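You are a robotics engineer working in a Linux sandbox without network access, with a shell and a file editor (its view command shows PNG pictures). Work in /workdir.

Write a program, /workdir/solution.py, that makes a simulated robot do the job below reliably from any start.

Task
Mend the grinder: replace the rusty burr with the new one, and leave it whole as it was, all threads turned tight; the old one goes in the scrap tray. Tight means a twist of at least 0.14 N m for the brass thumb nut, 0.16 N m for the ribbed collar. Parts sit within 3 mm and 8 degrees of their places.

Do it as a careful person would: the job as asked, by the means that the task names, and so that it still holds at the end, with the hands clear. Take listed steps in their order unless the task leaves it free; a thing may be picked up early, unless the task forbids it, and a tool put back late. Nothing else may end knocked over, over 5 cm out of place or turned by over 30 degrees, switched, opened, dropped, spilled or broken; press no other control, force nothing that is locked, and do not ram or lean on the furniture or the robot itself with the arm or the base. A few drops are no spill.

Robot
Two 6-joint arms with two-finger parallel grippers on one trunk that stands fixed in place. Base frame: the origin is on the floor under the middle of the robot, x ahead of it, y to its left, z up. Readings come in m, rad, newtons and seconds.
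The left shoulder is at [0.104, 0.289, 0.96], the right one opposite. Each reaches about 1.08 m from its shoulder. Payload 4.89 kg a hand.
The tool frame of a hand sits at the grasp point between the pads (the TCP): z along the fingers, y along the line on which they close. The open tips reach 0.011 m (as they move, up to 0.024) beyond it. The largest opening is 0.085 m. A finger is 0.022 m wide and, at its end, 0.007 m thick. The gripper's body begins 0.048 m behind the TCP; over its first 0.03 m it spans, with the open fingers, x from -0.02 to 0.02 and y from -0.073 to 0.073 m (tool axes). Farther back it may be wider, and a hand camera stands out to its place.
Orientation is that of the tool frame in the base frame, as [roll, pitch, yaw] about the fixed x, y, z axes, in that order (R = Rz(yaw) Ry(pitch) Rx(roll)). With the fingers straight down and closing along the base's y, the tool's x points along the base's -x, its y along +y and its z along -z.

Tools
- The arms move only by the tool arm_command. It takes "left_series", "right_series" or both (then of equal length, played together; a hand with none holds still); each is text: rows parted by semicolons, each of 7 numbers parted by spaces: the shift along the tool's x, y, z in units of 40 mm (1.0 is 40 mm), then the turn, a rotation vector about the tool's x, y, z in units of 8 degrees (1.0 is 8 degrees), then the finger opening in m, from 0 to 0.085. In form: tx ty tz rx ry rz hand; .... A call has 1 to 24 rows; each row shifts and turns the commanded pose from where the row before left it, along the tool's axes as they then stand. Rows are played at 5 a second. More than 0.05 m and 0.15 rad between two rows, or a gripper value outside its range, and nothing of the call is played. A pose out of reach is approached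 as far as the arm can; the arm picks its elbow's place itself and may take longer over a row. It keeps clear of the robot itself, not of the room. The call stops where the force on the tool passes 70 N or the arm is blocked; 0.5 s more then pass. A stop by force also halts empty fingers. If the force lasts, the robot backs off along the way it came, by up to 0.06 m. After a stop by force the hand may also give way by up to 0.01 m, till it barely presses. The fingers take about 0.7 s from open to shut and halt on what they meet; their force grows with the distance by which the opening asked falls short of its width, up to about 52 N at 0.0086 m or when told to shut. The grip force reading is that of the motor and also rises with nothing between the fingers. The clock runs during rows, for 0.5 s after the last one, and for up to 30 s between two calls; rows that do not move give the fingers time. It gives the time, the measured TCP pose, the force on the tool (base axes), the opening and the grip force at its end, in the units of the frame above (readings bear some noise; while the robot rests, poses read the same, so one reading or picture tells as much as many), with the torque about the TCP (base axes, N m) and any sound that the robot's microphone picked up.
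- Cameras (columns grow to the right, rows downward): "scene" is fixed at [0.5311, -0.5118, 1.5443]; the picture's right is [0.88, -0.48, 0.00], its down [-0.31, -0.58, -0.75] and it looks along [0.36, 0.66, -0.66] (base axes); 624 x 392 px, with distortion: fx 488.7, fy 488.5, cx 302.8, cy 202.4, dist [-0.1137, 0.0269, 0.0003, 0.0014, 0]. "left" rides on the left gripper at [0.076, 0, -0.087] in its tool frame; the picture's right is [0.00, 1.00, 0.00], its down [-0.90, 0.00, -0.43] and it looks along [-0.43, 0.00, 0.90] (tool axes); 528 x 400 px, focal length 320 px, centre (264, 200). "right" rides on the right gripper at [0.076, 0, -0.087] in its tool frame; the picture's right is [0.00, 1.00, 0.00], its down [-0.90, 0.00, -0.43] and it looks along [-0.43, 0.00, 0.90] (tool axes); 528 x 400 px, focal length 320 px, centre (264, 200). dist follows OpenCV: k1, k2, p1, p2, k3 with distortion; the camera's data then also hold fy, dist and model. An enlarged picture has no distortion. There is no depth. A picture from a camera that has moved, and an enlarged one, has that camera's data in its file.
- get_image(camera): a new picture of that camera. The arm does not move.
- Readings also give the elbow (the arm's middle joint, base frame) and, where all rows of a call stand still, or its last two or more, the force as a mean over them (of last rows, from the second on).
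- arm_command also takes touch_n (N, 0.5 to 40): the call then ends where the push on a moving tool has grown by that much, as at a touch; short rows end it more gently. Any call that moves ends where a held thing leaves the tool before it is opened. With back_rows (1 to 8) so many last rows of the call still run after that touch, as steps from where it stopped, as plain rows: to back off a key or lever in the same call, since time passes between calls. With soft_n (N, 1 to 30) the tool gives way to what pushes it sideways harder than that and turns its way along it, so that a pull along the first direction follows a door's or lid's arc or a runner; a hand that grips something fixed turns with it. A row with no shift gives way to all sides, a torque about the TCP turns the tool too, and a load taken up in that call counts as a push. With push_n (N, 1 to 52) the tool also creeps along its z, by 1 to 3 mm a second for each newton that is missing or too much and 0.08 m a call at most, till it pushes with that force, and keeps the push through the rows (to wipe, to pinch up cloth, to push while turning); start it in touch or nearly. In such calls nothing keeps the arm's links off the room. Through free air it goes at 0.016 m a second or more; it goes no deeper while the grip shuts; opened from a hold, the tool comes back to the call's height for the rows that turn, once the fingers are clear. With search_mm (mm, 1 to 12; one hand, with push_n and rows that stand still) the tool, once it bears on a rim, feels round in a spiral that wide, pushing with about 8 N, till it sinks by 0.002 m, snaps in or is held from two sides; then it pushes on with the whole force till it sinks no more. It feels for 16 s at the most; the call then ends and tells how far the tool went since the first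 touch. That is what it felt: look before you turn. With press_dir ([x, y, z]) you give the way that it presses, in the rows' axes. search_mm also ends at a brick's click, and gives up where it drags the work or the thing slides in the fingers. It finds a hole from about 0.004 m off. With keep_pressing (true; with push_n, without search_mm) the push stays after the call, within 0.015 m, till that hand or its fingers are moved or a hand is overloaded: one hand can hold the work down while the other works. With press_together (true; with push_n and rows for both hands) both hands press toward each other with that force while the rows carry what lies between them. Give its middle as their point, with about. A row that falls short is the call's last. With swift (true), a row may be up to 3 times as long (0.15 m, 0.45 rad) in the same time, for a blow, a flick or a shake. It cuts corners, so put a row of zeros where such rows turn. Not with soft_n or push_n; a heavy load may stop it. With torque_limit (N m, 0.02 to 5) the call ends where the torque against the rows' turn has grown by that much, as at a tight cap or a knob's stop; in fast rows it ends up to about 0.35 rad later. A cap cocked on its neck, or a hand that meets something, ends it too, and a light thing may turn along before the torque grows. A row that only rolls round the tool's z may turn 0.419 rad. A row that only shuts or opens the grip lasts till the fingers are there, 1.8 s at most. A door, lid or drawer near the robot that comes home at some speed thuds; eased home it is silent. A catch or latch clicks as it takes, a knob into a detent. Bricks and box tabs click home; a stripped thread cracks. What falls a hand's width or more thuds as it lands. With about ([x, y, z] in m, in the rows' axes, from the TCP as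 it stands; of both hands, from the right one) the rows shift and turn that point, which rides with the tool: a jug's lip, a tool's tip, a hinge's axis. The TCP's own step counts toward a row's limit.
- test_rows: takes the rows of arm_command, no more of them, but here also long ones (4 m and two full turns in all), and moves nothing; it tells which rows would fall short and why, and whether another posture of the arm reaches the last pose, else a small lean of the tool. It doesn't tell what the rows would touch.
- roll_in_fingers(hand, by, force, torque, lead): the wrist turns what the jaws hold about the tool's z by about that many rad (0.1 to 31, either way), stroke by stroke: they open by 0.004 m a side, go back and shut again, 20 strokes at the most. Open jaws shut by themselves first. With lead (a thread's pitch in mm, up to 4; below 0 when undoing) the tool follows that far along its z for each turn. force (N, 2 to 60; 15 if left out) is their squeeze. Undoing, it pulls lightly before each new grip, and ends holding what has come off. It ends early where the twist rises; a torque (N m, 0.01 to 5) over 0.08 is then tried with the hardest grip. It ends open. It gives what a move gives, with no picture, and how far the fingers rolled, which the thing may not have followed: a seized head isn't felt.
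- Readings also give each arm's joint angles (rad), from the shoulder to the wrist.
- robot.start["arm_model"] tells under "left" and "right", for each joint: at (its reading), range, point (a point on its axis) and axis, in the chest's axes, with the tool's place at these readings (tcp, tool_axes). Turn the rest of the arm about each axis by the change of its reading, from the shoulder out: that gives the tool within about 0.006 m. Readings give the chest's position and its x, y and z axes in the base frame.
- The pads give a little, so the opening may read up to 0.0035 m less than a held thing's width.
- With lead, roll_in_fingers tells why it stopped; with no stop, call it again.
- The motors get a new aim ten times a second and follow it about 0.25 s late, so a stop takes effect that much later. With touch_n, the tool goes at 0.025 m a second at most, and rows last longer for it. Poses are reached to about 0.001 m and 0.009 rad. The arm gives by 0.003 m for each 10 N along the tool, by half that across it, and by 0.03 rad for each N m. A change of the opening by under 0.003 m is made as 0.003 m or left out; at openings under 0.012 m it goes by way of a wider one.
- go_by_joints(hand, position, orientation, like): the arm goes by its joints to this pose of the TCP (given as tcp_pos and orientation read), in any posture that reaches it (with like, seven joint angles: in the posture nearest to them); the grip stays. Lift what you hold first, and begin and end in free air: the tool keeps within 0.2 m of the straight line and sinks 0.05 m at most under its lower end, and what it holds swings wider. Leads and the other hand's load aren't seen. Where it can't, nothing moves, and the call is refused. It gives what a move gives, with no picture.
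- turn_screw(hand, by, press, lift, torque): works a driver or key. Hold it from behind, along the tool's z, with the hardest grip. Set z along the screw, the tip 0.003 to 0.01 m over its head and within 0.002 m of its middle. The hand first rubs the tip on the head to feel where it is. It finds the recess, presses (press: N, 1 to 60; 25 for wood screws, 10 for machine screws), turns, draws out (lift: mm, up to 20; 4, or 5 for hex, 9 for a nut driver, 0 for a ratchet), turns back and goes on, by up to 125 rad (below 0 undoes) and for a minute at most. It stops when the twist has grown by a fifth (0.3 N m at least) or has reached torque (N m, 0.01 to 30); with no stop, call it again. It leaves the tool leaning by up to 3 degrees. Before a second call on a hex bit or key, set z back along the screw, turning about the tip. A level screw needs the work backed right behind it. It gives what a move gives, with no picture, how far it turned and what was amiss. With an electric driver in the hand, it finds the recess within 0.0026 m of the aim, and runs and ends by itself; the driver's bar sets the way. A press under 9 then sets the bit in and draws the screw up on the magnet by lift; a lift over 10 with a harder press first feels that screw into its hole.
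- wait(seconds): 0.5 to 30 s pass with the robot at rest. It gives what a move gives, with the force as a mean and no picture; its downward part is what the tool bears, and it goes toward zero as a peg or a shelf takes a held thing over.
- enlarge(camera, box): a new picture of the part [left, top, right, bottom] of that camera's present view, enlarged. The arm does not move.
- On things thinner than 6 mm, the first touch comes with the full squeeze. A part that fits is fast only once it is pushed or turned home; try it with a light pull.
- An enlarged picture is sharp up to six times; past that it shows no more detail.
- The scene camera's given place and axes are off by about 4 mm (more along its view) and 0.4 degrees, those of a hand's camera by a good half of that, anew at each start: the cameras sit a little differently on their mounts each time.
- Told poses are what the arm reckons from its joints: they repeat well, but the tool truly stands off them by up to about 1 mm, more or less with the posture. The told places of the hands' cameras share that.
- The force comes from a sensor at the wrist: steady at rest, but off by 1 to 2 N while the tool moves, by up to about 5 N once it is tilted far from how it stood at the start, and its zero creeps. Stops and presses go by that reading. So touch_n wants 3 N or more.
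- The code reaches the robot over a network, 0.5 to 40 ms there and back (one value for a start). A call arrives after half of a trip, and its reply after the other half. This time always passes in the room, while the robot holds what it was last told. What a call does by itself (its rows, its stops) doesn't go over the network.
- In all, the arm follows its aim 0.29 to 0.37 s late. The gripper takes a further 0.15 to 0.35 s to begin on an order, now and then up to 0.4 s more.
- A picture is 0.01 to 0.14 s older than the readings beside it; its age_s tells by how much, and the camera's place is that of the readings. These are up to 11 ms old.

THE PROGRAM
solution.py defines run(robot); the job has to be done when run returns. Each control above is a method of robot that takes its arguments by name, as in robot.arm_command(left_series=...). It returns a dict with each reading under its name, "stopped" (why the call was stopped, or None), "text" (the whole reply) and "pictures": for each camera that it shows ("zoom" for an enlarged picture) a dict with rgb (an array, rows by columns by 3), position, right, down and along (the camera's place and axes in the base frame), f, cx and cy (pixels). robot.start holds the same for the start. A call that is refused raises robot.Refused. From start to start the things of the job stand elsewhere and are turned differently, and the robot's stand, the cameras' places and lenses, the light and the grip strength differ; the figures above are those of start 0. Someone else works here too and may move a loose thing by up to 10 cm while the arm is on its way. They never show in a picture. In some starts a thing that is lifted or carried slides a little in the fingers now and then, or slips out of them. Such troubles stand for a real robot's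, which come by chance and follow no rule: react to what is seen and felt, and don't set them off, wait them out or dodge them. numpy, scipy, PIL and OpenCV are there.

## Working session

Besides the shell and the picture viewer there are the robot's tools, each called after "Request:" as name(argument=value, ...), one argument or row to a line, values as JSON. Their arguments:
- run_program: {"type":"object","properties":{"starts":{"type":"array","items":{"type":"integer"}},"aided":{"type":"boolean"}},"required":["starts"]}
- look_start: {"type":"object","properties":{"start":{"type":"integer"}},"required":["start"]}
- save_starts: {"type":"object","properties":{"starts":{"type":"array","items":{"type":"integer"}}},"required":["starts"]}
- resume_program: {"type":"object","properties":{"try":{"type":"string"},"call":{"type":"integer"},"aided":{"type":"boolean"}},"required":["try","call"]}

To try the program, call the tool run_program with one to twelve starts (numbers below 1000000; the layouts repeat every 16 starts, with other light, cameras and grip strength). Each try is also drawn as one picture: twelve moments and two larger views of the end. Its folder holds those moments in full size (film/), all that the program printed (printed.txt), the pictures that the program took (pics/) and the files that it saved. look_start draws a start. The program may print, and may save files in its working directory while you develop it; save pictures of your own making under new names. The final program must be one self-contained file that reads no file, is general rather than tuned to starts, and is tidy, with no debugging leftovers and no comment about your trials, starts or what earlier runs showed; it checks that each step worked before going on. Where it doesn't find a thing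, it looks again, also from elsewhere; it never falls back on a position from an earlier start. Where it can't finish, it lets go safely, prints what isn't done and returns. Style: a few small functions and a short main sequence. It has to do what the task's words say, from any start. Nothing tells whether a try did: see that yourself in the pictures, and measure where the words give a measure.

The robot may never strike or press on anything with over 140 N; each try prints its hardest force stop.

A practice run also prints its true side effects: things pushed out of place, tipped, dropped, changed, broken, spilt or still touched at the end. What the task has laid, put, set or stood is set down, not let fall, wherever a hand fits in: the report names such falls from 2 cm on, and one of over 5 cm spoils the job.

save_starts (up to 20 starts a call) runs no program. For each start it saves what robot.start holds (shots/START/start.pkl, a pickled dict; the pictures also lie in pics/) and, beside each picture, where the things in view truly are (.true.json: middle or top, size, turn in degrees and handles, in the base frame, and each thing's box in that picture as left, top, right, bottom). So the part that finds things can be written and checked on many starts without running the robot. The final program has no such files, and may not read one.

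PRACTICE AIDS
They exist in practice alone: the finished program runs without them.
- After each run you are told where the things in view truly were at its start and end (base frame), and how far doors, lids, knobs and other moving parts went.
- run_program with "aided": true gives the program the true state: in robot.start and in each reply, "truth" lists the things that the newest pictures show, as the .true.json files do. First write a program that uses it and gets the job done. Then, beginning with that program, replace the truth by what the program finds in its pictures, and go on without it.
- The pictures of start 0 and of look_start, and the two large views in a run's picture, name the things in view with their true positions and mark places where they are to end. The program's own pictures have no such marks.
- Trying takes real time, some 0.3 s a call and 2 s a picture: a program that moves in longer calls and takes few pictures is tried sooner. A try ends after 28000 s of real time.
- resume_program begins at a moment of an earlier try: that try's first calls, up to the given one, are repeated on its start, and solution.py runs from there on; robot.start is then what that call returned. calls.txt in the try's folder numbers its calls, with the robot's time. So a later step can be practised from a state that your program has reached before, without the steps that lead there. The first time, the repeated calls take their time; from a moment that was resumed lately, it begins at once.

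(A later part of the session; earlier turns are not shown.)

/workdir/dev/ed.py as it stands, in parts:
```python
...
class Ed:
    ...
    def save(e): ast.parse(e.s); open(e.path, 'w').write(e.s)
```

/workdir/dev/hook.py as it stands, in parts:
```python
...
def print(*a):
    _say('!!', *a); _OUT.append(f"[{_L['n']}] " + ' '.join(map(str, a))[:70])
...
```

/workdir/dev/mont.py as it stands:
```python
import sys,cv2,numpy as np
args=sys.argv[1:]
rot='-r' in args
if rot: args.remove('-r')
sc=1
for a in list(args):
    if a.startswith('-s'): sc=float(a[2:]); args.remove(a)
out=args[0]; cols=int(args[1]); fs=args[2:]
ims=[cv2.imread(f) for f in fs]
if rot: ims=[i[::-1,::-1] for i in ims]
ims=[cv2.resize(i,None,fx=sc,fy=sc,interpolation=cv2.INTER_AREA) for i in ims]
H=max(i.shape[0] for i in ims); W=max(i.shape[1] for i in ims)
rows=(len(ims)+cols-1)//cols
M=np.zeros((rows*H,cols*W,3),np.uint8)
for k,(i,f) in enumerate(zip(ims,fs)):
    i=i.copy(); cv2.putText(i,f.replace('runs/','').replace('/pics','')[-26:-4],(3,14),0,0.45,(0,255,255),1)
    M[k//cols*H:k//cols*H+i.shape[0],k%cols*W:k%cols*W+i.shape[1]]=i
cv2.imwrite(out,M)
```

View /workdir/runs/061_start264016/film.png

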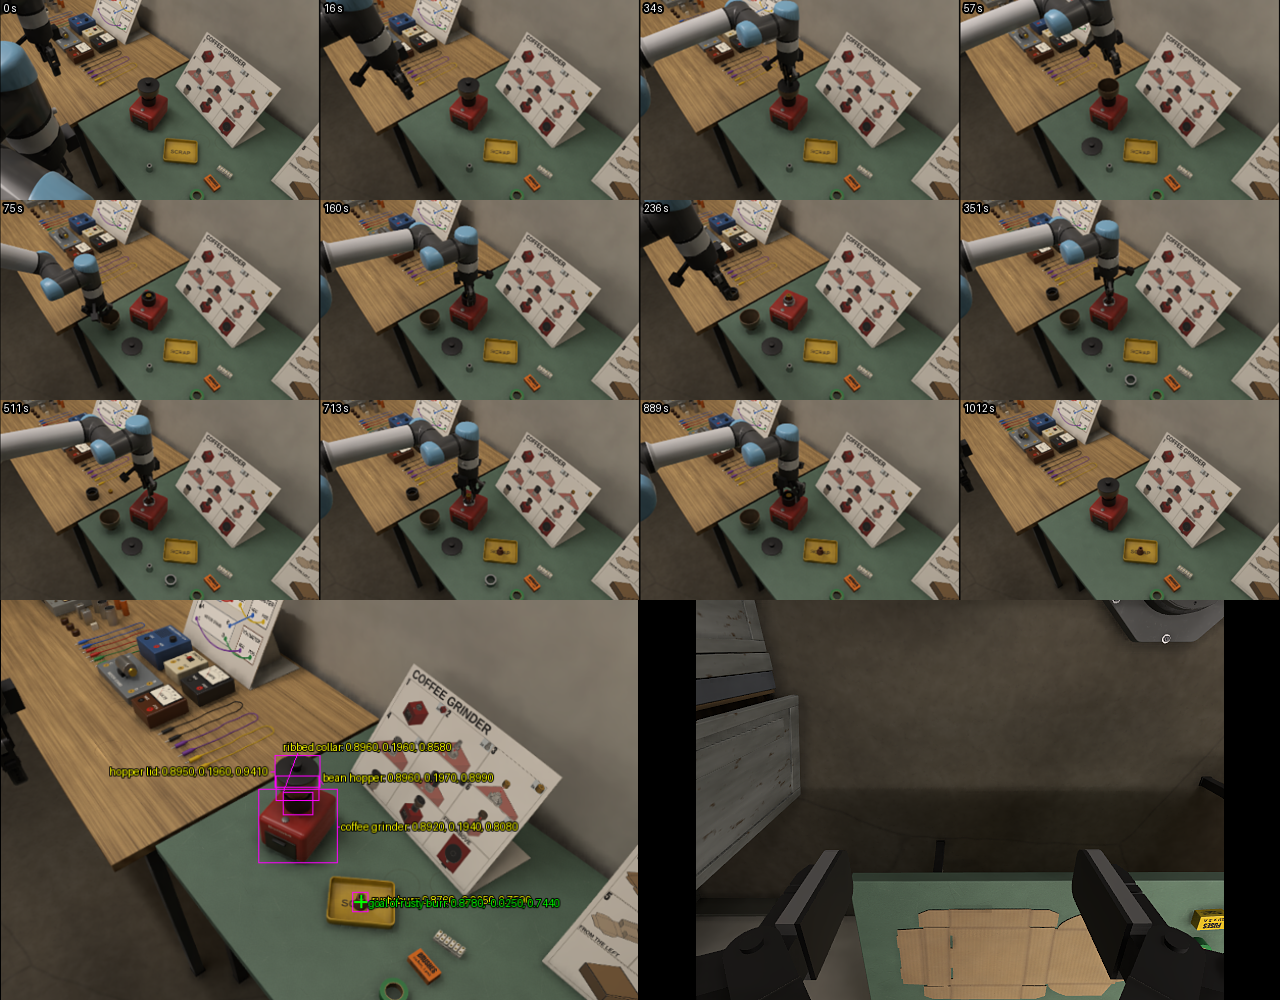

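```bash
cd /workdir && head -c 1500 log.txt; echo; wc log.txt; grep -c "ribbed collar" log.txt; sed -n 225,262p runs/061_start264016/calls.txt | cut -c1-200; cat dev/hook.py; cat dev/last.sh; ls dev | tail -n +100
```

```text
0 0 0 log.txt
0
225 801.3 s arm_command
226 801.3 s enlarge
227 803.1 s arm_command
228 805.8 s arm_command
229 807.9 s arm_command
230 810.0 s arm_command
231 813.2 s arm_command
232 813.3 s enlarge
233 814.8 s arm_command
234 815.9 s arm_command
235 815.9 s enlarge
236 817.0 s arm_command
237 819.7 s arm_command
238 827.6 s arm_command
239 829.5 s arm_command
240 889.5 s roll_in_fingers
241 930.6 s roll_in_fingers
242 933.5 s arm_command
243 937.0 s wait
244 938.9 s arm_command
245 939.8 s arm_command
246 940.7 s arm_command
247 942.0 s arm_command
248 942.8 s arm_command
249 944.3 s arm_command
250 944.3 s enlarge
251 947.1 s arm_command
252 948.4 s arm_command
253 948.4 s get_image
254 950.4 s arm_command
255 951.7 s arm_command
256 951.7 s enlarge
257 954.4 s arm_command
258 957.0 s arm_command
259 958.5 s arm_command
260 960.6 s arm_command
261 963.2 s arm_command
262 963.2 s enlarge


# ======== development logging only ========
import pickle as _pk, sys as _sys, traceback as _tb, time as _tm
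np.set_printoptions(precision=2, suppress=True, linewidth=200)
_run = run
_L = dict(n=0, t=0, truth={}, views=[], last=None, tq=[])
_NAME = {'rusty burr': 'rusty burr', 'thumb nut': 'brass thumb nut', 'ring burr': 'ring burr', 'collar': 'ribbed collar', 'hopper': 'bean hopper', 'lid': 'hopper lid', 'new burr': 'new burr', 'neck': 'coffee grinder'}
import builtins as _bi
_LOG = open('log.txt', 'w'); _OUT = []
def _say(*a): _bi.print(f"[{_L['n']} {_L['t']:.0f}s]", *a, file=_LOG, flush=True)
def print(*a):
    _say('!!', *a); _OUT.append(f"[{_L['n']}] " + ' '.join(map(str, a))[:70])
class _Robot:
    def __init__(s, r): s._r = r; s.start = r.start; s.Refused = r.Refused
    def __getattr__(s, k):
        f = getattr(s._r, k)
        def g(**kw):
            _L['n'] += 1
            r = f(**kw); _L['t'] = r.get('time', _L['t']); _L['last'] = r
            _L['tq'].append(r.get(_L.get('side', 'left') + '_wrist_torque', [0] * 3)[2])
            if 'out of reach' in r['text']: _say('  REACH', r['text'].split('out of reach')[1][:150])
            if r.get('pictures'):
                for t in r.get('truth') or []: _L['truth'][t['name']] = (t, _L['n'])
            if k == 'roll_in_fingers': _say('  roll', kw['by'], 'rolled', r.get('fingers rolled'), 'z', r[kw['hand'] + '_tcp_pos'][2], 'F', r[kw['hand'] + '_contact_force'], (r['stopped'] or '')[:70])
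            elif r['stopped'] and 'touch_n' not in kw: _say('  STOP', r['stopped'][:150])
            snd = [l for l in r['text'].split('\n') if 'sound' in l.lower() or 'heard' in l.lower()]
            if snd: _say('  SOUND', snd); 'thud' in snd[0] and _OUT.append(f"[{_L['n']}] thud")
            return r
        return g
def _truth(part):
    for k, (t, n) in _L['truth'].items():
        if n == _L['n'] and (k == _NAME[part.name] or (part.name == 'rusty burr' and ('old' in k or 'rust' in k)) or (part.name == 'ring burr' and ('outer' in k or 'ring' in k))): return t
def _wrap(cls, name, after=None, before=None):
    f = getattr(cls, name)
    def g(s, *a, **k):
        b = before(s, *a) if before else None
        r = f(s, *a, **k)
        if after: after(s, r, b, *a)
        return r
    setattr(cls, name, g)
def _look(s, v, b, *a):
    _L['views'].append(dict(n=_L['n'], camera=v.camera.copy(), tool=s.pose.copy(), f=v.focal, c=v.centre, at=a[0].copy() if a else None, held=s.part and s.part.name, hold=s.hold, by=_sys._getframe(2).f_code.co_name, truth=_L['last'].get('truth')))
_wrap(Hand, 'look', _look)
_wrap(Job, 'take_over', lambda s, r, b, hand: (_L.update(side=hand.side, hand=hand), b is hand or _say('HAND', hand.side)), lambda s, hand: s.hand)
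_wrap(Hand, 'calibrate', lambda s, r, b, v: (_L.update(side=s.side, hand=s), _say('calibrate', s.side, r, (s.mount - CAMERA)[:3, 3] * 1e3)))
def _fit(s, r, b, *a): _L['share'] = r[1]; _L['fit'] = r[0]
_wrap(View, 'fit', _fit)
def _shows(s, r, b, part, guess, *a):
    _L['views'][-1].setdefault('shows', []).append((part.name, guess.copy(), _L['fit'].copy(), _L['share'], r is not None))
    if r is not None: _L['fit'] = r
    if r is None:
        if _L['share'] > 0.4 or _L['views'][-1]['by'] == 'inspect': _say('    no', part.name, guess[:3, 3] * 1e3, 'share %.2f' % _L['share'])
    else:
        _L['raw'] = r.copy()
        if _L['views'][-1]['by'] != 'inspect': _say('    sighted', part.name, r[:3, 3] * 1e3, 'share %.2f' % _L['share'])
_wrap(View, 'shows', _shows)
def _located(s, r, b, part):
    t = _truth(part); p = part.pose if slant(part.pose) > 0.07 else _L['raw']; e = ''
    if t and part.name != 'neck': e = f"err {((p[:3, 3] - [*t['centre'][:2], t['foot_top_z'][1]]) if t['tilt'] < 5 else apply(p, part.middle) - t['centre']) * 1e3} yaw {np.degrees(heading(p)):.1f} true {t['yaw']} tilt {t['tilt']}"
    d = '' if b is None else (p - b)[:3, 3] * 1e3
    _say('located', part.name, p[:3, 3] * 1e3, 'sl %.1f share %.2f' % (np.degrees(slant(p)), _L['share']), 'vs expected', d, e, 'SEATED' if s.is_seated(part) else '', 'G %.1f' % np.degrees(heading(s.grinder)))
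_wrap(Job, 'locate', _located, lambda s, part: None if part.pose is None else part.pose.copy())
def _held(s, r, b):
    h = s.hand; d = inv(h.hold) - inv(b); raw = inv(h.pose) @ _L['fit']
    _say('  hold', h.part.name, 'in tool', inv(b)[:3, 3] * 1e3, 'changed', d[:3, 3] * 1e3, 'turn %.1f' % np.degrees(Rotation.from_matrix((b @ inv(h.hold))[:3, :3]).magnitude()), 'share %.2f' % _L['share'], 'op', h.read('opening'), 'ff', h.read('finger_force'))
_wrap(Job, 'check_hold', _held, lambda s: s.hand.hold.copy())
_wrap(Job, 'lower', lambda s, r, b, goal, *a: (_L.update(job=s, goal=goal), _say('  lower gap %.1f' % (s.gap(goal) * 1e3), 'F', s.hand.read('contact_force'))))
_wrap(Hand, 'press', lambda s, r, b, f: _say('  press', f, 'off', (s.pose @ inv(s.hold) - _L['goal'])[:3, 3] * 1e3, 'F', s.read('contact_force'), (s.reply['stopped'] or '')[30:100]))
_wrap(Job, 'bears', lambda s, r, b, *a: _say('  bears', r, _L['tq'][b:], 'z', s.hand.read('tcp_pos')[2]), lambda s, t: len(_L['tq']))
_wrap(Job, 'take', lambda s, r, b, part, hold: _say('  took', part.name, 'tilt %.0f' % np.degrees(np.pi - slant(s.hand.aim)), 'op', s.hand.read('opening'), 'ff', s.hand.read('finger_force')))
for _k in ('put_aside', 'scrap', 'mount'): _wrap(Job, _k, None, lambda s, part, k=_k: _say('=====', k, part.name))
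_wrap(Job, 'recover', None, lambda s: _say('RECOVER holding', s.hand.part and s.hand.part.name, s.hand.read('tcp_pos'), 'ff', s.hand.read('finger_force')))
def _over(s, r, b, number, *a):
    f = _sys._getframe(2)
    if f.f_code.co_name == 'seek_standing':
        part = f.f_locals['part']; t = _truth(part)
        if part.pose is not None and f.f_locals['height'] == f.f_locals['heights'][0]: _say('    searching', number, part.name, t and (t['centre'], t['foot_top_z'], 'tilt', t['tilt'], 'yaw', t['yaw']))
_wrap(Job, 'overlook', _over)
def _tumbled(s, r, b, part, guess, spread, may_be):
    _L['views'][-1]['tumbled'] = (part.name, guess.copy(), spread, r)
    if r is not None:
        _L['raw'] = r.copy(); _L['share'] = s.snap(part, r)[1]
        _say('    tumbled', spread, part.name, apply(r, part.middle) * 1e3, 'tilt %.0f axis %.0f share %.2f' % (np.degrees(slant(r)), np.degrees(np.arctan2(r[1, 2], r[0, 2])), _L['share']))
    elif spread < 0.05: _say('    not tumbled', part.name, guess[:3, 3] * 1e3)
_wrap(View, 'tumbled', _tumbled)
_wrap(Job, 'plan_rescue', lambda s, r, b, part: _say('  no rescue', part.name) if r is None else _say('  rescue', part.name, 'slant %.0f -> %.0f span %.1f tool tilt %.0f in part %.0f' % (np.degrees(slant(part.pose)), np.degrees(part.tilt), part.span * 1e3, np.degrees(np.pi - slant(part.pose @ r)), np.degrees(np.pi - slant(r))), 'spin %.2f' % s.hand.posture(part.pose @ r)[2]))
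def run(robot):
    t0 = _tm.process_time()
    try: _run(_Robot(robot))
    except Exception: _tb.print_exc(file=_LOG); _OUT.append(_tb.format_exc()[-400:])
    finally:
        _say('end; cpu %.0f' % (_tm.process_time() - t0)); _pk.dump(_L['views'], open('views.pkl', 'wb'))
        _O = [o for o in _OUT if o != 'DROP' and 'slipped' not in o and 'thud' not in o]; _bi.print(_OUT.count('DROP'), 'drops', sum('slipped' in o for o in _OUT), 'slips', ' | '.join(_O if len(_O) < 6 else _O[:3] + ['...'] + _O[-2:]))
cd /workdir; d=$(ls -d runs/* | tail -1); python3 dev/mont.py -s${1:-0.75} dev/o.png ${2:-4} $(ls $d/pics/*${3}.png | grep -v 000_); echo $d; cat $d/printed.txt | cut -c1-420; tail -2 $d/calls.txt
t6.py
t7.py
t8.py
t9.py
vis.py
```

```bash
cd /workdir && cat dev/main.py dev/hook.py > solution.py && cmp dev/main.py dev/main_059.py && echo ok
```

```text
ok
```

Request:
run_program(
  starts=[264016],
  aided=true,
)

```text
start 264016: the program ran to its end; ended at 1007 s after 297 calls; force stops 0; side effects: none; picture: runs/062_start264016/film.png
truly, at the start (base frame, m): coffee grinder middle [0.891, 0.194, 0.808], turned -70.0 degrees; new burr middle [0.739, -0.005, 0.755], turned -120.0 degrees; bean hopper middle [0.896, 0.196, 0.899], turned -70.0 degrees; hopper lid middle [0.896, 0.196, 0.941], turned -70.0 degrees; ribbed collar middle [0.896, 0.196, 0.857], turned -70.0 degrees; scrap top [0.878, -0.025, 0.744], turned -46.0 degrees
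truly, at the end (base frame, m): coffee grinder middle [0.892, 0.194, 0.808], turned -70.0 degrees; bean hopper middle [0.895, 0.197, 0.899], turned -71.0 degrees; hopper lid middle [0.895, 0.197, 0.941], turned -69.0 degrees; ribbed collar middle [0.896, 0.196, 0.858], turned -68.0 degrees; rusty burr middle [0.878, -0.027, 0.759], turned -45.0 degrees; scrap top [0.878, -0.025, 0.744], turned -46.0 degrees
truly, parts that move: spares box lid flap turns from 90 (shut) to 0 (open) degrees: 0 at the start, 0 to 0 on the way, 0 at the end; spares box left lid wing turns from 90 (shut) to 0 (open) degrees: 0 at the start, 0 to 0 on the way, 0 at the end; spares box lid turns from 90 (shut) to 0 (open) degrees: 0 at the start, 0 to 0 on the way, 0 at the end; spares box right lid wing turns from 90 (shut) to 0 (open) degrees: 0 at the start, 0 to 0 on the way, 0 at the end
0 drops 0 slips [295] The grinder is mended.
```

```bash
cd /workdir && cp dev/main.py solution.py; d=$(ls -d runs/* | tail -1); echo $d; ls $d; grep -n -A14 -E "put_aside collar|mount collar" $d/log.txt | cut -c1-240
```

```text
runs/062_start264016
calls.txt
film
film.png
log.txt
pics
printed.txt
solution.py
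views.pkl
19:[61 80s] ===== put_aside collar
20-[67 88s] located collar [895.47 195.71 877.12] sl 0.3 share 0.78 vs expected [-0.11  0.07  0.72] err [-0.53 -0.29  1.12] yaw -70.4 true -70.0 tilt 0 SEATED G -70.4
21-[70 158s]   roll -31 rolled -12.235 z 0.8766 F [0.1, 0.1, 0.4] 
22-[71 211s]   roll -31 rolled -9.25 z 0.8844 F [0.1, -0.1, -0.2] it has come off its thread and is still held
23-[73 214s]   took collar tilt 1 op 0.0559 ff 45.1
24-[78 223s]   hold collar in tool [-0. -0. -4.] changed [0. 0. 3.] turn 0.0 share 0.84 op 0.0559 ff 44.8
25-[80 226s]   lower gap -0.1 F [0.5, -0.3, 1.3]
26-[84 230s] located collar [765.52 465.35 778.  ] sl 0.3 share 0.96 vs expected [-0.48 -0.25  1.11] err [-0.48 -0.65  1.  ] yaw -36.1 true -36.0 tilt 0  G -70.4
27-[84 230s] ===== put_aside ring burr
28-[90 238s] located ring burr [895.36 195.34 860.65] sl 0.7 share 0.76 vs expected [-0.11 -0.37  0.65] err [-0.64 -0.66  0.65] yaw 110.0 true -70.0 tilt 0 SEATED G -70.2
29-[94 248s]   took ring burr tilt 0 op 0.0391 ff 44.0
30-[99 255s]   hold ring burr in tool [ 0.2   0.   11.75] changed [0.   0.   0.83] turn 0.0 share 0.88 op 0.0391 ff 44.3
31-[101 258s]   lower gap 0.2 F [0.9, 0.0, 0.2]
32-[105 262s] located ring burr [905.98 446.19 764.99] sl 0.3 share 0.97 vs expected [ 0.6   0.12 -0.24] err [-0.02 -0.81 -0.01] yaw 144.6 true -36.0 tilt 0  G -70.2
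33-[105 262s] ===== put_aside thumb nut
--
80:[224 810s] ===== mount collar
81-[227 815s] located collar [765.38 465.15 778.11] sl 0.2 share 0.75 vs expected [-0.14 -0.2   0.11] err [-0.62 -0.85  1.11] yaw -36.1 true -36.0 tilt 0  G -69.6
82-[230 822s]   took collar tilt 0 op 0.0559 ff 44.8
83-[233 828s] located ring burr [894.81 195.54 860.42] sl 0.4 share 0.72 vs expected [-0.08 -0.15 -0.28] err [-0.19 -0.46  0.42] yaw 110.4 true -70.0 tilt 0 SEATED G -69.6
84-[236 830s]   hold collar in tool [-0.26 -0.   -5.01] changed [0.   0.   0.57] turn 0.0 share 0.87 op 0.0559 ff 44.5
85-[238 834s]   lower gap -1.2 F [0.4, -0.1, 0.5]
86-[239 836s]   press 3 off [ 0.55  0.33 -1.18] F [-2.6, -3.4, 3.6] 
87-[240 906s]   roll 31 rolled 18.326 z 0.8723 F [-0.6, 0.1, 0.1] 
88-[241 928s]   roll 31 rolled 0.314 z 0.8726 F [-0.1, -0.1, 0.2] the twist at the wrist rose to the torque asked for
89-[245 936s]   bears True [-0.02, -0.03, 0.27, 0.29] z 0.8727
90-[249 939s] located collar [895.58 195.47 877.03] sl 0.2 share 0.76 vs expected [ 0.77 -0.07 -0.09] err [-0.42 -0.53  1.03] yaw -69.6 true -68.0 tilt 0 SEATED G -69.6
91-[252 943s] ===== mount hopper
92-[255 947s] located hopper [736.17 255.49 810.27] sl 0.2 share 1.00 vs expected [-0.13  0.11  0.07] err [ 0.17 -0.51  0.27] yaw -1.2 true -1.0 tilt 0  G -70.0
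93-[258 954s]   took hopper tilt 0 op 0.0043 ff 41.7
94-[261 958s] located collar [895.78 195.47 877.21] sl 0.2 share 0.78 vs expected [0.2  0.   0.09] err [-0.22 -0.53  1.21] yaw -70.0 true -68.0 tilt 0 SEATED G -70.0
```

```bash
cd /workdir && cat > solution.py <<'E'
def run(robot):
    print(robot.start['text'][:900])
    r = robot.get_image(camera='scene')
    for t in r.get('truth') or []:
        if 'collar' in t['name'] or 'grinder' in t['name'] or 'ring' in t['name']: print(t)
E
```

```text
(no output)
```

Request:
resume_program(
  try="061_start264016",
  call=239,
  aided=true,
)

```text
start 264016: the program ran to its end; ended at 829 s after 1 calls; force stops 0; side effects: cg collar is still touched; picture: runs/063_start264016/film.png
truly, at the start (base frame, m): coffee grinder middle [0.891, 0.194, 0.808], turned -70.0 degrees; new burr middle [0.739, -0.005, 0.755], turned -120.0 degrees; bean hopper middle [0.896, 0.196, 0.899], turned -70.0 degrees; hopper lid middle [0.896, 0.196, 0.941], turned -70.0 degrees; ribbed collar middle [0.896, 0.196, 0.857], turned -70.0 degrees; scrap top [0.878, -0.025, 0.744], turned -46.0 degrees
truly, at the end (base frame, m): coffee grinder middle [0.891, 0.194, 0.808], turned -70.0 degrees; new burr middle [0.896, 0.196, 0.85], turned -70.0 degrees; bean hopper middle [0.737, 0.256, 0.775], turned 0.0 degrees; hopper lid middle [0.745, 0.116, 0.754], turned -36.0 degrees; brass thumb nut middle [0.896, 0.196, 0.872], turned -89.0 degrees; ribbed collar middle [0.895, 0.197, 0.864], turned -71.0 degrees; rusty burr middle [0.876, -0.025, 0.759], turned -45.0 degrees; scrap top [0.878, -0.025, 0.744], turned -46.0 degrees; scrap tray middle [0.878, -0.025, 0.751], turned -46.0 degrees; grinder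 leaflet middle [1.179, 0.047, 0.873], turned -99.0 degrees; yellow plug middle [0.836, 0.515, 0.746], turned -90.0 degrees; yellow lead middle [0.969, 0.535, 0.742]; yellow plug middle [0.836, 0.555, 0.746], turned -90.0 degrees; orange carton middle [0.875, -0.195, 0.749], turned -96.0 degrees; white connector strip middle [0.945, -0.195, 0.748], turned -82.0 degrees; purple plug middle [0.836, 0.59, 0.746], turned -90.0 degrees
truly, parts that move: spares box lid flap turns from 90 (shut) to 0 (open) degrees: 0 at the start, 0 to 0 on the way, 0 at the end; spares box left lid wing turns from 90 (shut) to 0 (open) degrees: 0 at the start, 0 to 0 on the way, 0 at the end; spares box lid turns from 90 (shut) to 0 (open) degrees: 0 at the start, 0 to 0 on the way, 0 at the end; spares box right lid wing turns from 90 (shut) to 0 (open) degrees: 0 at the start, 0 to 0 on the way, 0 at the end; spares box left back ear turns from 90 (shut) to 0 (open) degrees: 0 at the start, 0 to 0 on the way, 0 at the end
time: 829.5
left_tcp_pos: [0.8993, 0.1963, 0.8751]
left_orientation: [-3.101, -0.023, 2.94]
left_contact_force: [-0.3, -0.4, 3.0]
left_mean force: [-0.1, -0.54, 2.82]
left_wrist_torque: [0.13, -0.02, -0.01]
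left_opening: 0.0559
left_finger_force: 44.0
left_joint angles: [0.096, 1.075, 0.0, 0.606, 1.653, 1.534, -0.106]
left_elbow: [0.431, 0.377, 1.162]
right_tcp_pos: [0.3202, -0.673, 1.1201]
right_orientation: [-3.14, 0.0, 3.142]
right_contact_force: [0.2, -0.2, 1.1]
right_mean force: [0.07, -0.31, 1.13]
right_wrist_torque: [0.04, 0.04, 0.0]
right_opening: 0.0852
right_finger_force: 0.0
right_joint angles: [-1.148, -0.374, 0.0, 1.929, 1.557, 1.571, -1.15]
right_elbow: [0.003, -0.275, 1.356]
left joints allow a turn about the tool's z of: [2.967, -3.142]
chest position: [-0.0, -0.0, 0.96]
chest axes: [[1.0, 0.0, 0.0001], [0.0, 1.0, 0.0], [-0.0001, 0.0, 1.0]]
{'name': 'coffee grinder', 'centre': [0.891, 0.194, 0.808], 'size': [0.115, 0.15, 0.136], 'yaw': -70.0, 'tilt': 0, 'foot_top_z': [0.74, 0.876]}
{'name': 'ribbed collar', 'centre': [0.895, 0.197, 0.864], 'size': [0.056, 0.056, 0.037], 'yaw': -71.0, 'tilt': 6, 'foot_top_z': [0.842, 0.886]}
{'name': 'grinder leaflet', 'centre': [1.179, 0.047, 0.873], 'size': [0.42, 0.193, 0.265], 'yaw': -99.0, 'tilt': 0, 'foot_top_z': [0.74, 1.005]}
```

Request:
resume_program(
  try="061_start264016",
  call=241,
  aided=true,
)

```text
start 264016: the program ran to its end; ended at 931 s after 1 calls; force stops 0; side effects: none; picture: runs/064_start264016/film.png
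truly, at the start (base frame, m): coffee grinder middle [0.891, 0.194, 0.808], turned -70.0 degrees; new burr middle [0.739, -0.005, 0.755], turned -120.0 degrees; bean hopper middle [0.896, 0.196, 0.899], turned -70.0 degrees; hopper lid middle [0.896, 0.196, 0.941], turned -70.0 degrees; ribbed collar middle [0.896, 0.196, 0.857], turned -70.0 degrees; scrap top [0.878, -0.025, 0.744], turned -46.0 degrees
truly, at the end (base frame, m): coffee grinder middle [0.892, 0.194, 0.808], turned -70.0 degrees; new burr middle [0.896, 0.196, 0.85], turned -70.0 degrees; ring burr middle [0.896, 0.196, 0.847], turned -70.0 degrees; bean hopper middle [0.737, 0.256, 0.775], turned 0.0 degrees; hopper lid middle [0.745, 0.116, 0.754], turned -36.0 degrees; brass thumb nut middle [0.896, 0.196, 0.872], turned -89.0 degrees; ribbed collar middle [0.896, 0.196, 0.858], turned 144.0 degrees; rusty burr middle [0.876, -0.025, 0.759], turned -45.0 degrees; scrap top [0.878, -0.025, 0.744], turned -46.0 degrees; scrap tray middle [0.878, -0.025, 0.751], turned -46.0 degrees; grinder leaflet middle [1.179, 0.047, 0.873], turned -99.0 degrees; yellow plug middle [0.836, 0.515, 0.746], turned -90.0 degrees; yellow lead middle [0.969, 0.535, 0.742]; yellow plug middle [0.836, 0.555, 0.746], turned -90.0 degrees; orange carton middle [0.875, -0.195, 0.749], turned -96.0 degrees; white connector strip middle [0.945, -0.195, 0.748], turned -82.0 degrees
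time: 930.6
left_tcp_pos: [0.8965, 0.1958, 0.8758]
left_orientation: [-3.115, 0.035, 1.476]
left_contact_force: [-0.4, -0.3, 0.1]
left_mean force: [-0.14, -0.18, 0.13]
left_wrist_torque: [0.04, -0.08, -0.03]
left_opening: 0.0703
left_finger_force: 0.0
left_joint angles: [0.096, 1.063, 0.0, 0.625, 1.662, 1.536, -1.569]
left_elbow: [0.429, 0.377, 1.167]
right_tcp_pos: [0.3203, -0.673, 1.1201]
right_orientation: [-3.14, 0.0, 3.142]
right_contact_force: [0.4, -0.4, 1.1]
right_mean force: [0.25, -0.39, 1.05]
right_wrist_torque: [0.06, 0.06, 0.0]
right_opening: 0.0852
right_finger_force: 0.0
right_joint angles: [-1.148, -0.374, 0.0, 1.929, 1.557, 1.571, -1.15]
right_elbow: [0.003, -0.275, 1.356]
chest position: [0.0001, -0.0, 0.96]
chest axes: [[1.0, 0.0, 0.0], [0.0, 1.0, 0.0], [0.0, 0.0, 1.0]]
fingers rolled: 5.271
strokes: 4
stopped: the twist at the wrist rose to the torque asked for
{'name': 'coffee grinder', 'centre': [0.892, 0.194, 0.808], 'size': [0.115, 0.15, 0.136], 'yaw': -70.0, 'tilt': 0, 'foot_top_z': [0.74, 0.876]}
{'name': 'ring burr', 'centre': [0.896, 0.196, 0.847], 'size': [0.048, 0.039, 0.025], 'yaw': -70.0, 'tilt': 0, 'foot_top_z': [0.835, 0.86]}
{'name': 'ribbed collar', 'centre': [0.896, 0.196, 0.858], 'size': [0.056, 0.056, 0.037], 'yaw': 144.0, 'tilt': 0, 'foot_top_z': [0.839, 0.876]}
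{'name': 'grinder leaflet', 'centre': [1.179, 0.047, 0.873], 'size': [0.42, 0.193, 0.265], 'yaw': -99.0, 'tilt': 0, 'foot_top_z': [0.74, 1.005]}
```

```bash
cd /workdir && cp dev/main.py solution.py
```

```text
(no output)
```

```bash
cd /workdir && cmp solution.py dev/main.py; for f in runs/0{4,5,6}*/log.txt; do a=$(grep "located collar" $f | grep -o "yaw [-0-9.]* true [-0-9.]* tilt [0-9]*" | awk '{printf "%s/%s/%s ", $2,$4,$6}'); [ -n "$a" ] && echo "$(dirname $f | cut -d/ -f2) $a"; done | cut -c1-200 | tail -70
```

```text
040_start1 -83.0/-83.0/0 -48.4/-48.0/0 
040_start2 -94.0/-94.0/0 -93.8/-94.0/0 
040_start4 -107.4/-107.0/0 -73.2/-73.0/0 -73.2/-73.0/0 -73.2/-107.0/0 -107.2/-105.0/0 
040_start5 -120.8/-120.0/0 -175.3/-85.0/90 -106.4/-16.0/90 134.0/44.0/90 -132.6/77.0/0 
040_start6 -137.2/-137.0/0 -137.2/14.0/0 -137.1/14.0/0 
040_start8 -139.6/-139.0/0 8.9/-87.0/180 -62.8/-153.0/90 -149.6/163.0/0 -149.6/162.0/0 -139.0/178.0/0 -139.0/178.0/0 
042_start50 -93.6/-94.0/0 -93.4/-94.0/0 -93.4/-94.0/0 -94.2/-93.0/0 -94.2/-93.0/0 
042_start51 -115.6/-115.0/0 -115.3/-115.0/0 -115.3/-115.0/0 -115.8/-113.0/0 -115.8/-113.0/0 
042_start52 -107.2/-107.0/0 -72.6/-73.0/0 -72.6/-73.0/0 -107.4/-106.0/0 -107.4/-106.0/0 
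042_start53 -120.8/-120.0/0 -86.2/-86.0/0 -86.2/-86.0/0 -120.2/-117.0/0 -120.2/-117.0/0 
042_start54 -137.2/-137.0/0 -137.1/-136.0/0 -137.1/-136.0/0 -136.8/-135.0/0 -136.8/-135.0/0 
042_start55 -112.8/-112.0/0 -43.9/-43.0/0 -43.9/-43.0/0 -112.8/-22.0/0 -112.8/-22.0/0 
042_start56 -139.8/-139.0/0 -139.9/-139.0/0 -139.9/-139.0/0 -139.4/-136.0/0 -139.4/-136.0/0 
042_start57 -63.4/-63.0/0 5.7/6.0/0 5.7/6.0/0 -63.0/-60.0/0 -63.0/-60.0/0 
042_start58 -38.2/-38.0/0 -38.2/-38.0/0 -38.2/-38.0/0 -38.2/-37.0/0 -38.2/-37.0/0 
042_start59 -70.8/-70.0/0 -139.1/-139.0/0 -139.1/-139.0/0 -69.8/-68.0/0 -69.8/-68.0/0 
042_start60 -100.2/-100.0/0 -134.6/-135.0/0 -134.6/-135.0/0 -100.6/-98.0/0 -100.6/-98.0/0 
042_start61 -86.8/-87.0/0 -155.3/-160.0/0 -155.3/-160.0/0 -155.3/-157.0/0 -86.8/-85.0/0 -86.8/-85.0/0 
043_start0 -70.2/-70.0/0 -35.5/-35.0/0 
043_start1 -82.6/-83.0/0 -48.1/-54.0/0 
043_start2 -94.0/-94.0/0 -94.1/-94.0/0 -94.1/-94.0/0 -94.1/-94.0/0 -94.6/-82.0/0 -94.0/-82.0/0 
043_start3 -115.6/-115.0/0 -115.6/33.0/0 -115.2/34.0/0 
043_start4 -107.2/-107.0/0 -72.7/-73.0/0 -72.7/-73.0/0 -107.2/-105.0/0 -107.2/-105.0/0 
043_start6 -137.2/-137.0/0 -137.2/13.0/0 -171.5/-21.0/0 -171.5/-21.0/0 -136.8/16.0/0 -136.8/16.0/0 
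043_start7 -112.8/-112.0/0 -44.1/-43.0/0 
045_start0 -70.0/-70.0/0 -35.4/-35.0/0 -35.4/-35.0/0 -35.4/-35.0/0 -69.4/-68.0/0 -69.4/-68.0/0 
045_start1 -82.8/-83.0/0 -48.4/-49.0/0 -48.4/-49.0/0 -82.8/-82.0/0 -82.8/-82.0/0 
045_start2 -94.0/-94.0/0 -93.9/-94.0/0 -93.9/-94.0/0 -93.9/-94.0/0 -95.2/-94.0/0 -94.6/-94.0/0 
045_start3 -115.4/-115.0/0 -115.4/29.0/0 -115.3/29.0/0 
045_start4 -107.4/-107.0/0 -72.7/-73.0/0 -72.7/-73.0/0 -107.2/-106.0/0 -107.2/-106.0/0 
045_start6 -137.4/-137.0/0 -114.3/12.0/35 177.1/-52.0/0 177.1/-52.0/0 -136.8/-3.0/0 -136.8/-3.0/0 
045_start7 -112.8/-112.0/0 -112.9/-112.0/0 
046_start10 -38.2/-38.0/0 -38.0/-38.0/0 -38.0/-38.0/0 -72.4/-73.0/0 
046_start11 -70.8/-70.0/0 -139.6/-139.0/0 -139.6/-139.0/0 -70.0/-69.0/0 -70.0/-69.0/0 
046_start12 -100.6/-100.0/0 -66.2/-66.0/0 
046_start13 -86.6/-87.0/0 -86.6/62.0/0 -155.3/-6.0/0 -155.3/-6.0/0 -86.4/-24.0/0 -86.8/-24.0/0 
046_start14 -33.6/-34.0/0 -33.6/116.0/0 0.9/151.0/0 0.9/151.0/0 -33.6/120.0/0 -33.6/120.0/0 
046_start3 -115.4/-115.0/0 -115.4/33.0/0 -115.3/35.0/0 -115.3/35.0/0 -115.3/34.0/0 -115.6/38.0/0 -115.4/38.0/0 
046_start7 -112.8/-112.0/0 -112.8/-112.0/0 
046_start8 -140.0/-139.0/0 -140.0/8.0/0 -174.1/-26.0/0 -174.1/-26.0/0 -139.0/11.0/0 -140.0/11.0/0 
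046_start9 -63.6/-63.0/0 -52.3/87.0/35 -86.7/52.0/0 -86.7/52.0/0 -63.0/78.0/0 -63.4/78.0/0 
047_start10 -38.2/-38.0/0 -38.4/-39.0/0 -38.4/-39.0/0 -38.0/-36.0/0 -38.0/-36.0/0 
047_start12 -100.4/-100.0/0 -65.7/-66.0/0 -65.7/-66.0/0 -100.6/-99.0/0 -100.4/-99.0/0 
047_start16 -69.8/-70.0/0 104.8/70.0/36 70.3/41.0/0 70.3/41.0/0 -69.2/85.0/0 -69.8/85.0/0 
047_start17 -83.0/-83.0/0 -48.6/-49.0/0 -48.6/-49.0/0 -48.6/-49.0/0 -83.2/-81.0/0 -83.2/-81.0/0 
047_start18 -94.0/-94.0/0 107.2/-163.0/90 72.8/163.0/90 -51.0/117.0/180 -67.6/21.0/90 -68.0/22.0/90 -94.6/12.0/0 -94.6/12.0/0 -145.8/-56.0/90 68.8/-21.0/90 -43.6/-106.0/0 -77.8/-141.0/0 -77.8/-141.0/0
047_start19 -115.6/-115.0/0 -115.4/-116.0/0 -115.4/-116.0/0 -115.6/-112.0/0 -115.6/-112.0/0 
047_start21 -120.6/-120.0/0 -139.9/26.0/26 -136.8/25.0/34 -137.1/32.0/0 -137.1/32.0/0 -120.4/-43.0/0 -120.4/-43.0/0 
047_start22 -137.2/-137.0/0 -137.1/-136.0/0 -137.1/-136.0/0 -137.1/-140.0/0 -136.8/-137.0/0 -136.8/-137.0/0 
047_start7 -112.8/-112.0/0 -112.7/-111.0/0 -112.7/-111.0/0 -112.8/-108.0/0 -112.8/-108.0/0 
051_start58937 -64.0/-63.0/0 -132.6/-133.0/0 -132.6/-133.0/0 -132.6/-136.0/0 -63.0/-70.0/0 -63.0/-70.0/0 
051_start777773 -86.6/-87.0/0 -155.3/-155.0/0 -155.3/-155.0/0 -86.6/-83.0/0 -86.6/-83.0/0 
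051_start91231 -158.4/-158.0/0 -123.9/-124.0/0 -123.9/-124.0/0 -158.0/-157.0/0 -158.0/-157.0/0 
059_start3202 -93.6/-94.0/0 -93.6/-94.0/0 -93.6/-94.0/0 -94.4/-91.0/0 -93.8/-91.0/0 
059_start44 -100.4/-100.0/0 -134.5/-134.0/0 -134.5/-134.0/0 -100.8/-99.0/0 -100.4/-99.0/0 
059_start500039 -112.8/-112.0/0 -112.7/-105.0/0 -112.7/-105.0/0 -112.6/-103.0/0 -112.6/-103.0/0 
059_start500057 -63.4/-63.0/0 -132.0/-132.0/0 -132.0/-132.0/0 -62.8/-61.0/0 -63.6/-61.0/0 
059_start500065 -83.0/-83.0/0 -48.6/-49.0/0 -48.6/-49.0/0 -48.6/-49.0/0 -83.0/-81.0/0 -82.8/-81.0/0 
059_start500072 -139.6/-139.0/0 -139.3/-140.0/0 -139.3/-140.0/0 -139.4/-140.0/0 -139.8/-140.0/0 
062_start264016 -70.4/-70.0/0 -36.1/-36.0/0 -36.1/-36.0/0 -69.6/-68.0/0 -70.0/-68.0/0 
```

```bash
cd /workdir && for f in runs/0{3,4,5,6}*/log.txt; do awk -v f=$(dirname $f | cut -d/ -f2) '/=====/{on=0} /===== mount collar/{on=1} on && /press 8/{p=1} on{buf=buf "\n" $0} END{if(p) print "#### " f buf}' $f; done | grep -v -E "took|hold collar|located ring" | cut -c1-210 | tail -120
```

```text
#### 037_start49
[12 1164s] ===== mount collar
[15 1169s]     no collar [706. 594. 777.] share 0.53
[17 1171s]     no collar [706. 594. 777.] share 0.58
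[20 1175s]     searching 0 collar ([0.706, 0.594, 0.758], [0.74, 0.777], 'tilt', 180, 'yaw', -70.0)
[27 1177s]     no collar [824.66 270.87 876.4 ] share 0.50
[31 1179s]     no collar [819.86 263.67 875.  ] share 0.41
[33 1179s]     no collar [829.46 265.27 875.  ] share 0.50
[35 1182s]     tumbled 0.1 collar [705.5  594.09 760.95] tilt 175 axis 16 share 0.52
[38 1187s]     tumbled 0.015 collar [706.87 595.34 758.62] tilt 180 axis -48 share 0.89
[38 1187s] located collar [706.93 595.28 740.12] sl 179.8 share 0.89 vs expected [  0.93   1.28 -36.88] err [0.87 1.34 0.62] yaw -171.9 true -70.0 tilt 180  G -83.0
[41 1192s]   rescue collar slant 180 -> 108 span 57.4 tool tilt 37 in part 142 spin -0.06
[50 1217s]   lower gap 1.2 F [-1.1, 2.1, 0.9]
[56 1225s]     tumbled 0.015 collar [768.77  19.4  768.78] tilt 90 axis -150 share 0.75
[56 1225s] located collar [752.77  10.12 768.86] sl 89.7 share 0.75 vs expected [14.99 -1.47  0.39] err [ 1.77 -0.6  -0.22] yaw -149.9 true -60.0 tilt 90  G -83.0
[60 1230s]   rescue collar slant 90 -> 18 span 56.0 tool tilt 15 in part 75 spin -0.94
[69 1251s]   lower gap 0.2 F [-0.7, 4.3, -0.4]
[75 1259s]     tumbled 0.015 collar [766.2  527.71 770.35] tilt 30 axis -177 share 0.48
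[75 1259s] located collar [756.98 527.31 786.38] sl 29.9 share 0.48 vs expected [-7.37 10.65  2.09] err [-9.02 -1.69  9.38] yaw -169.2 true -6.0 tilt 0  G -83.2
[79 1265s]   rescue collar slant 30 -> 0 span 56.0 tool tilt 30 in part 0 spin -0.11
[90 1286s]   lower gap 23.9 F [-1.1, 0.2, 1.3]
[90 1286s] !! something is in the way of the collar
[90 1286s] RECOVER holding collar [0.7757, 0.0312, 0.7967] ff 45.8
[99 1300s]   lower gap 22.7 F [-0.6, -0.1, 0.3]
[99 1300s] !! something is in the way of the collar
[108 1314s]   lower gap 20.2 F [-0.4, -0.3, -0.2]
[108 1314s] !! something is in the way of the collar
[117 1328s]   lower gap 5.8 F [-0.6, -0.1, -0.3]
[121 1332s] located collar [770.16  33.29 780.34] sl 0.2 share 0.80 vs expected [-2.79  1.97 -2.49] err [0.16 0.29 3.34] yaw 156.5 true -39.0 tilt 0  G -82.8
[132 1349s]   lower gap 4.5 F [-0.9, -0.7, 0.3]
[133 1354s]   STOP stopped in row 6 (left hand): it sank and bears again, or is held from two sides; the commanded pose is now the measured one
[133 1354s]   press 8 off [-0.52  0.41  1.2 ] F [1.0, -0.5, 0.9] it sank and bears again, or is held from two sides; the commanded pose
[134 1356s]   press 3 off [-0.42  0.41  1.2 ] F [-0.3, -0.2, 3.0] 
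[135 1415s]   roll 31 rolled 15.359 z 0.8773 F [-0.8, -0.2, 0.5] 
[136 1451s]   roll 31 rolled 3.159 z 0.8766 F [-0.5, -0.3, 0.5] the twist at the wrist rose to the torque asked for
[140 1459s]   bears True [0.01, 0.0, 0.31, 0.3] z 0.8768
[144 1463s] located collar [852.61 272.28 879.24] sl 0.1 share 0.97 vs expected [-0.84  0.61  2.84] err [-0.39  0.28  3.24] yaw -82.8 true -5.0 tilt 0  G -82.8
[147 1489s]   roll 0.6 rolled 0.314 z 0.8751 F [-0.8, -0.5, 0.1] it turns too hard, or the strokes slip, at about 1.24 N m
[148 1564s]   roll -31 rolled -15.708 z 0.8805 F [-0.5, -0.6, 0.4] 
[149 1584s]   roll -31 rolled -3.142 z 0.8862 F [-0.6, -0.5, -0.2] it has come off its thread and is still held
[159 1600s]   lower gap 1.2 F [-4.1, 1.2, 1.3]
[160 1602s]   press 3 off [-0.35  0.82  1.23] F [-2.3, 2.5, 2.7] 
[161 1671s]   roll 31 rolled 18.151 z 0.8784 F [-0.6, -0.2, -0.2] 
[162 1694s]   roll 31 rolled 0.314 z 0.8784 F [-1.0, -0.5, 0.1] the twist at the wrist rose to the torque asked for
[166 1702s]   bears True [0.0, -0.01, 0.29, 0.29] z 0.8785
[170 1706s] located collar [852.07 272.6  878.98] sl 0.1 share 0.96 vs expected [-1.39  0.93  2.58] err [-0.93  0.6   2.98] yaw -82.8 true 177.0 tilt 0  G -82.8
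[173 1732s]   roll 0.6 rolled 0.244 z 0.8754 F [-0.2, -0.1, 0.0] it turns too hard, or the strokes slip, at about 1.14 N m
[174 1806s]   roll -31 rolled -15.359 z 0.8801 F [-0.7, 0.2, 0.2] 
[175 1841s]   roll -31 rolled -6.283 z 0.8866 F [-0.7, -0.5, -0.1] it has come off its thread and is still held
[185 1856s]   lower gap 5.4 F [-0.1, -0.3, 0.3]
[186 1862s]   STOP stopped in row 6 (left hand): it sank and bears again, or is held from two sides; the commanded pose is now the measured one
[186 1862s]   press 8 off [ 0.86  0.22 -0.33] F [1.0, -0.4, 0.8] it sank and bears again, or is held from two sides; the commanded pose
[187 1864s]   press 3 off [ 0.96  0.22 -0.33] F [-0.8, -0.4, 2.7] 
[188 1934s]   roll 31 rolled 18.151 z 0.8774 F [-0.8, -0.5, 0.4] 
[189 1958s]   roll 31 rolled 0.489 z 0.8779 F [-1.1, -0.4, 0.1] the twist at the wrist rose to the torque asked for
[193 1965s]   bears True [-0.01, -0.01, 0.31, 0.31] z 0.8779
[197 1970s] located collar [851.83 272.57 879.08] sl 0.2 share 0.94 vs expected [-0.31  0.38  2.68] err [-0.17  0.57  3.08] yaw -82.8 true 175.0 tilt 0  G -82.8
[200 1997s]   roll 0.6 rolled 0.244 z 0.8755 F [-0.9, -0.1, 0.2] it turns too hard, or the strokes slip, at about 1.17 N m
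[201 2072s]   roll -31 rolled -15.359 z 0.8802 F [-0.8, -0.8, 0.1] 
[202 2106s]   roll -31 rolled -6.283 z 0.8869 F [-0.6, -0.5, -0.1] it has come off its thread and is still held
[212 2122s]   lower gap 0.2 F [-1.6, -0.8, 0.6]
[213 2124s]   press 3 off [ 0.16 -0.29  0.24] F [-0.9, -1.0, 3.0] 
[214 2194s]   roll 31 rolled 18.151 z 0.8792 F [-0.1, -0.9, 0.2] 
[215 2218s]   roll 31 rolled 0.489 z 0.8794 F [-0.6, -0.3, -0.2] the twist at the wrist rose to the torque asked for
[219 2225s]   bears True [0.02, 0.03, 0.33, 0.31] z 0.8795
[223 2230s] located collar [851.11 272.27 878.99] sl 0.1 share 0.93 vs expected [-1.03  0.08  2.59] err [0.11 1.27 2.99] yaw -82.8 true 172.0 tilt 0  G -82.8
[226 2257s]   roll 0.6 rolled 0.157 z 0.8748 F [-0.7, -0.4, 0.1] it turns too hard, or the strokes slip, at about 1.25 N m
[227 2332s]   roll -31 rolled -15.533 z 0.8798 F [-0.2, -0.6, 0.1] 
[228 2367s]   roll -31 rolled -6.283 z 0.8861 F [-0.8, -0.1, -0.2] it has come off its thread and is still held
[238 2384s]   lower gap -0.0 F [-3.6, 0.1, 0.0]
[239 2385s]   press 3 off [-0.84  0.21 -0.02] F [-4.5, 1.3, 3.4] 
[240 2453s]   roll 31 rolled 18.151 z 0.8777 F [-0.3, -0.5, 0.6] 
[241 2477s]   roll 31 rolled 0.489 z 0.8776 F [-0.8, -0.3, -0.1] the twist at the wrist rose to the torque asked for
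[245 2484s]   bears True [0.01, 0.01, 0.32, 0.3] z 0.8777
[249 2490s] located collar [850.33 272.42 879.04] sl 0.1 share 0.94 vs expected [-1.81  0.24  2.64] err [-0.67  0.42  3.04] yaw -82.8 true 174.0 tilt 0  G -82.8
[249 2490s] !! STOPPED giving up on the collar
[249 2490s] end; cpu 16
#### 040_start8
[396 1011s] ===== mount collar
[399 1014s]     no collar [912.89 408.62 777.75] share 0.21
[401 1016s]     no collar [912.89 408.62 777.75] share 0.19
[405 1022s]     searching 0 collar ([0.836, 0.388, 0.758], [0.74, 0.777], 'tilt', 0, 'yaw', 162.0)
[406 1022s]     sighted collar [834.47 388.86 780.49] share 0.89
[408 1022s]     no collar [813.21 369.69 777.  ] share 0.89
[411 1027s] located collar [836.09 387.98 777.72] sl 0.3 share 0.74 vs expected [-76.8  -20.64  -0.03] err [ 0.09 -0.02  0.72] yaw -149.6 true 162.0 tilt 0  G -139.0
[422 1044s]   lower gap 3.9 F [-1.0, -1.2, -0.1]
[423 1062s]   press 8 off [-1.25 -0.23 -1.02] F [-14.0, 2.7, 7.6] 
[424 1063s]   press 3 off [-1.04 -0.33 -0.92] F [-12.6, 2.4, 4.0] 
[425 1132s]   roll 31 rolled 18.326 z 0.874 F [-0.3, -1.0, 0.1] 
[426 1154s]   roll 31 rolled 0.157 z 0.8743 F [0.1, -1.3, 0.8] the twist at the wrist rose to the torque asked for
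[430 1162s]   bears True [0.01, 0.0, 0.31, 0.32] z 0.8744
[434 1166s] located collar [911.97 175.81 876.77] sl 0.5 share 0.78 vs expected [-0.98 -1.03  0.15] err [-0.03 -0.19  0.77] yaw -139.0 true 178.0 tilt 0 SEATED G -139.0
```

```bash
cd /workdir && tail -62 runs/061_start264029/calls.txt | awk '{printf "%s:%s:%s  ", $1,$2,$4}'; echo; python3 - <<'E'
import glob, numpy as np, cv2
from PIL import Image
for run, n, out in (('runs/061_start264029', 16, 'dev/o.png'), ('runs/061_start264028', 24, 'dev/o2.png')):
    f = sorted(glob.glob(run + '/pics/*.png'), key=lambda x: int(x.split('/')[-1].split('_')[0]))[-n:]
    ims = []
    for p in f:
        rgb = np.array(Image.open(p).convert('RGB'))
        rgb = cv2.resize(np.uint8(255 * (rgb / 255) ** 0.7), (330, 250) if n == 16 else (264, 200), interpolation=cv2.INTER_AREA)
        cv2.putText(rgb, p.split('/')[-1][:-4], (5, 20), 0, 0.6, (255, 255, 0), 2); ims.append(rgb)
    w = 4 if n == 16 else 6
    Image.fromarray(np.vstack([np.hstack(ims[k:k + w]) for k in range(0, len(ims), w)])).save(out)
E
```

```text
259:923.5:enlarge  260:925.5:arm_command  261:926.5:arm_command  262:926.5:enlarge  263:927.6:arm_command  264:929.6:arm_command  265:931.4:arm_command  266:932.7:arm_command  267:933.5:arm_command  268:935.4:arm_command  269:935.4:enlarge  270:937.9:arm_command  271:940.6:arm_command  272:940.6:enlarge  273:943.9:arm_command  274:946.6:arm_command  275:948.0:arm_command  276:950.3:arm_command  277:953.1:arm_command  278:953.1:enlarge  279:955.0:arm_command  280:956.0:arm_command  281:956.0:enlarge  282:957.1:arm_command  283:958.8:arm_command  284:960.4:arm_command  285:961.3:arm_command  286:964.5:arm_command  287:964.5:get_image  288:967.3:arm_command  289:969.7:arm_command  290:970.8:arm_command  291:970.8:enlarge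  292:971.9:arm_command  293:973.8:arm_command  294:975.3:arm_command  295:976.3:arm_command  296:977.7:arm_command  297:977.7:enlarge  298:979.6:arm_command  299:982.2:arm_command  300:984.3:arm_command  301:986.6:arm_command  302:989.2:arm_command  303:989.2:enlarge  304:991.2:arm_command  305:992.3:arm_command  306:992.3:enlarge  307:993.4:arm_command  308:995.1:arm_command  309:996.9:arm_command  310:998.2:arm_command  311:999.0:arm_command  312:1000.7:arm_command  313:1000.7:enlarge  314:1003.1:arm_command  315:1003.1:get_image  316:1004.2:arm_command  317:1005.9:arm_command  318:1005.9:enlarge  319:1007.2:arm_command  320:1010.1:arm_command  
```

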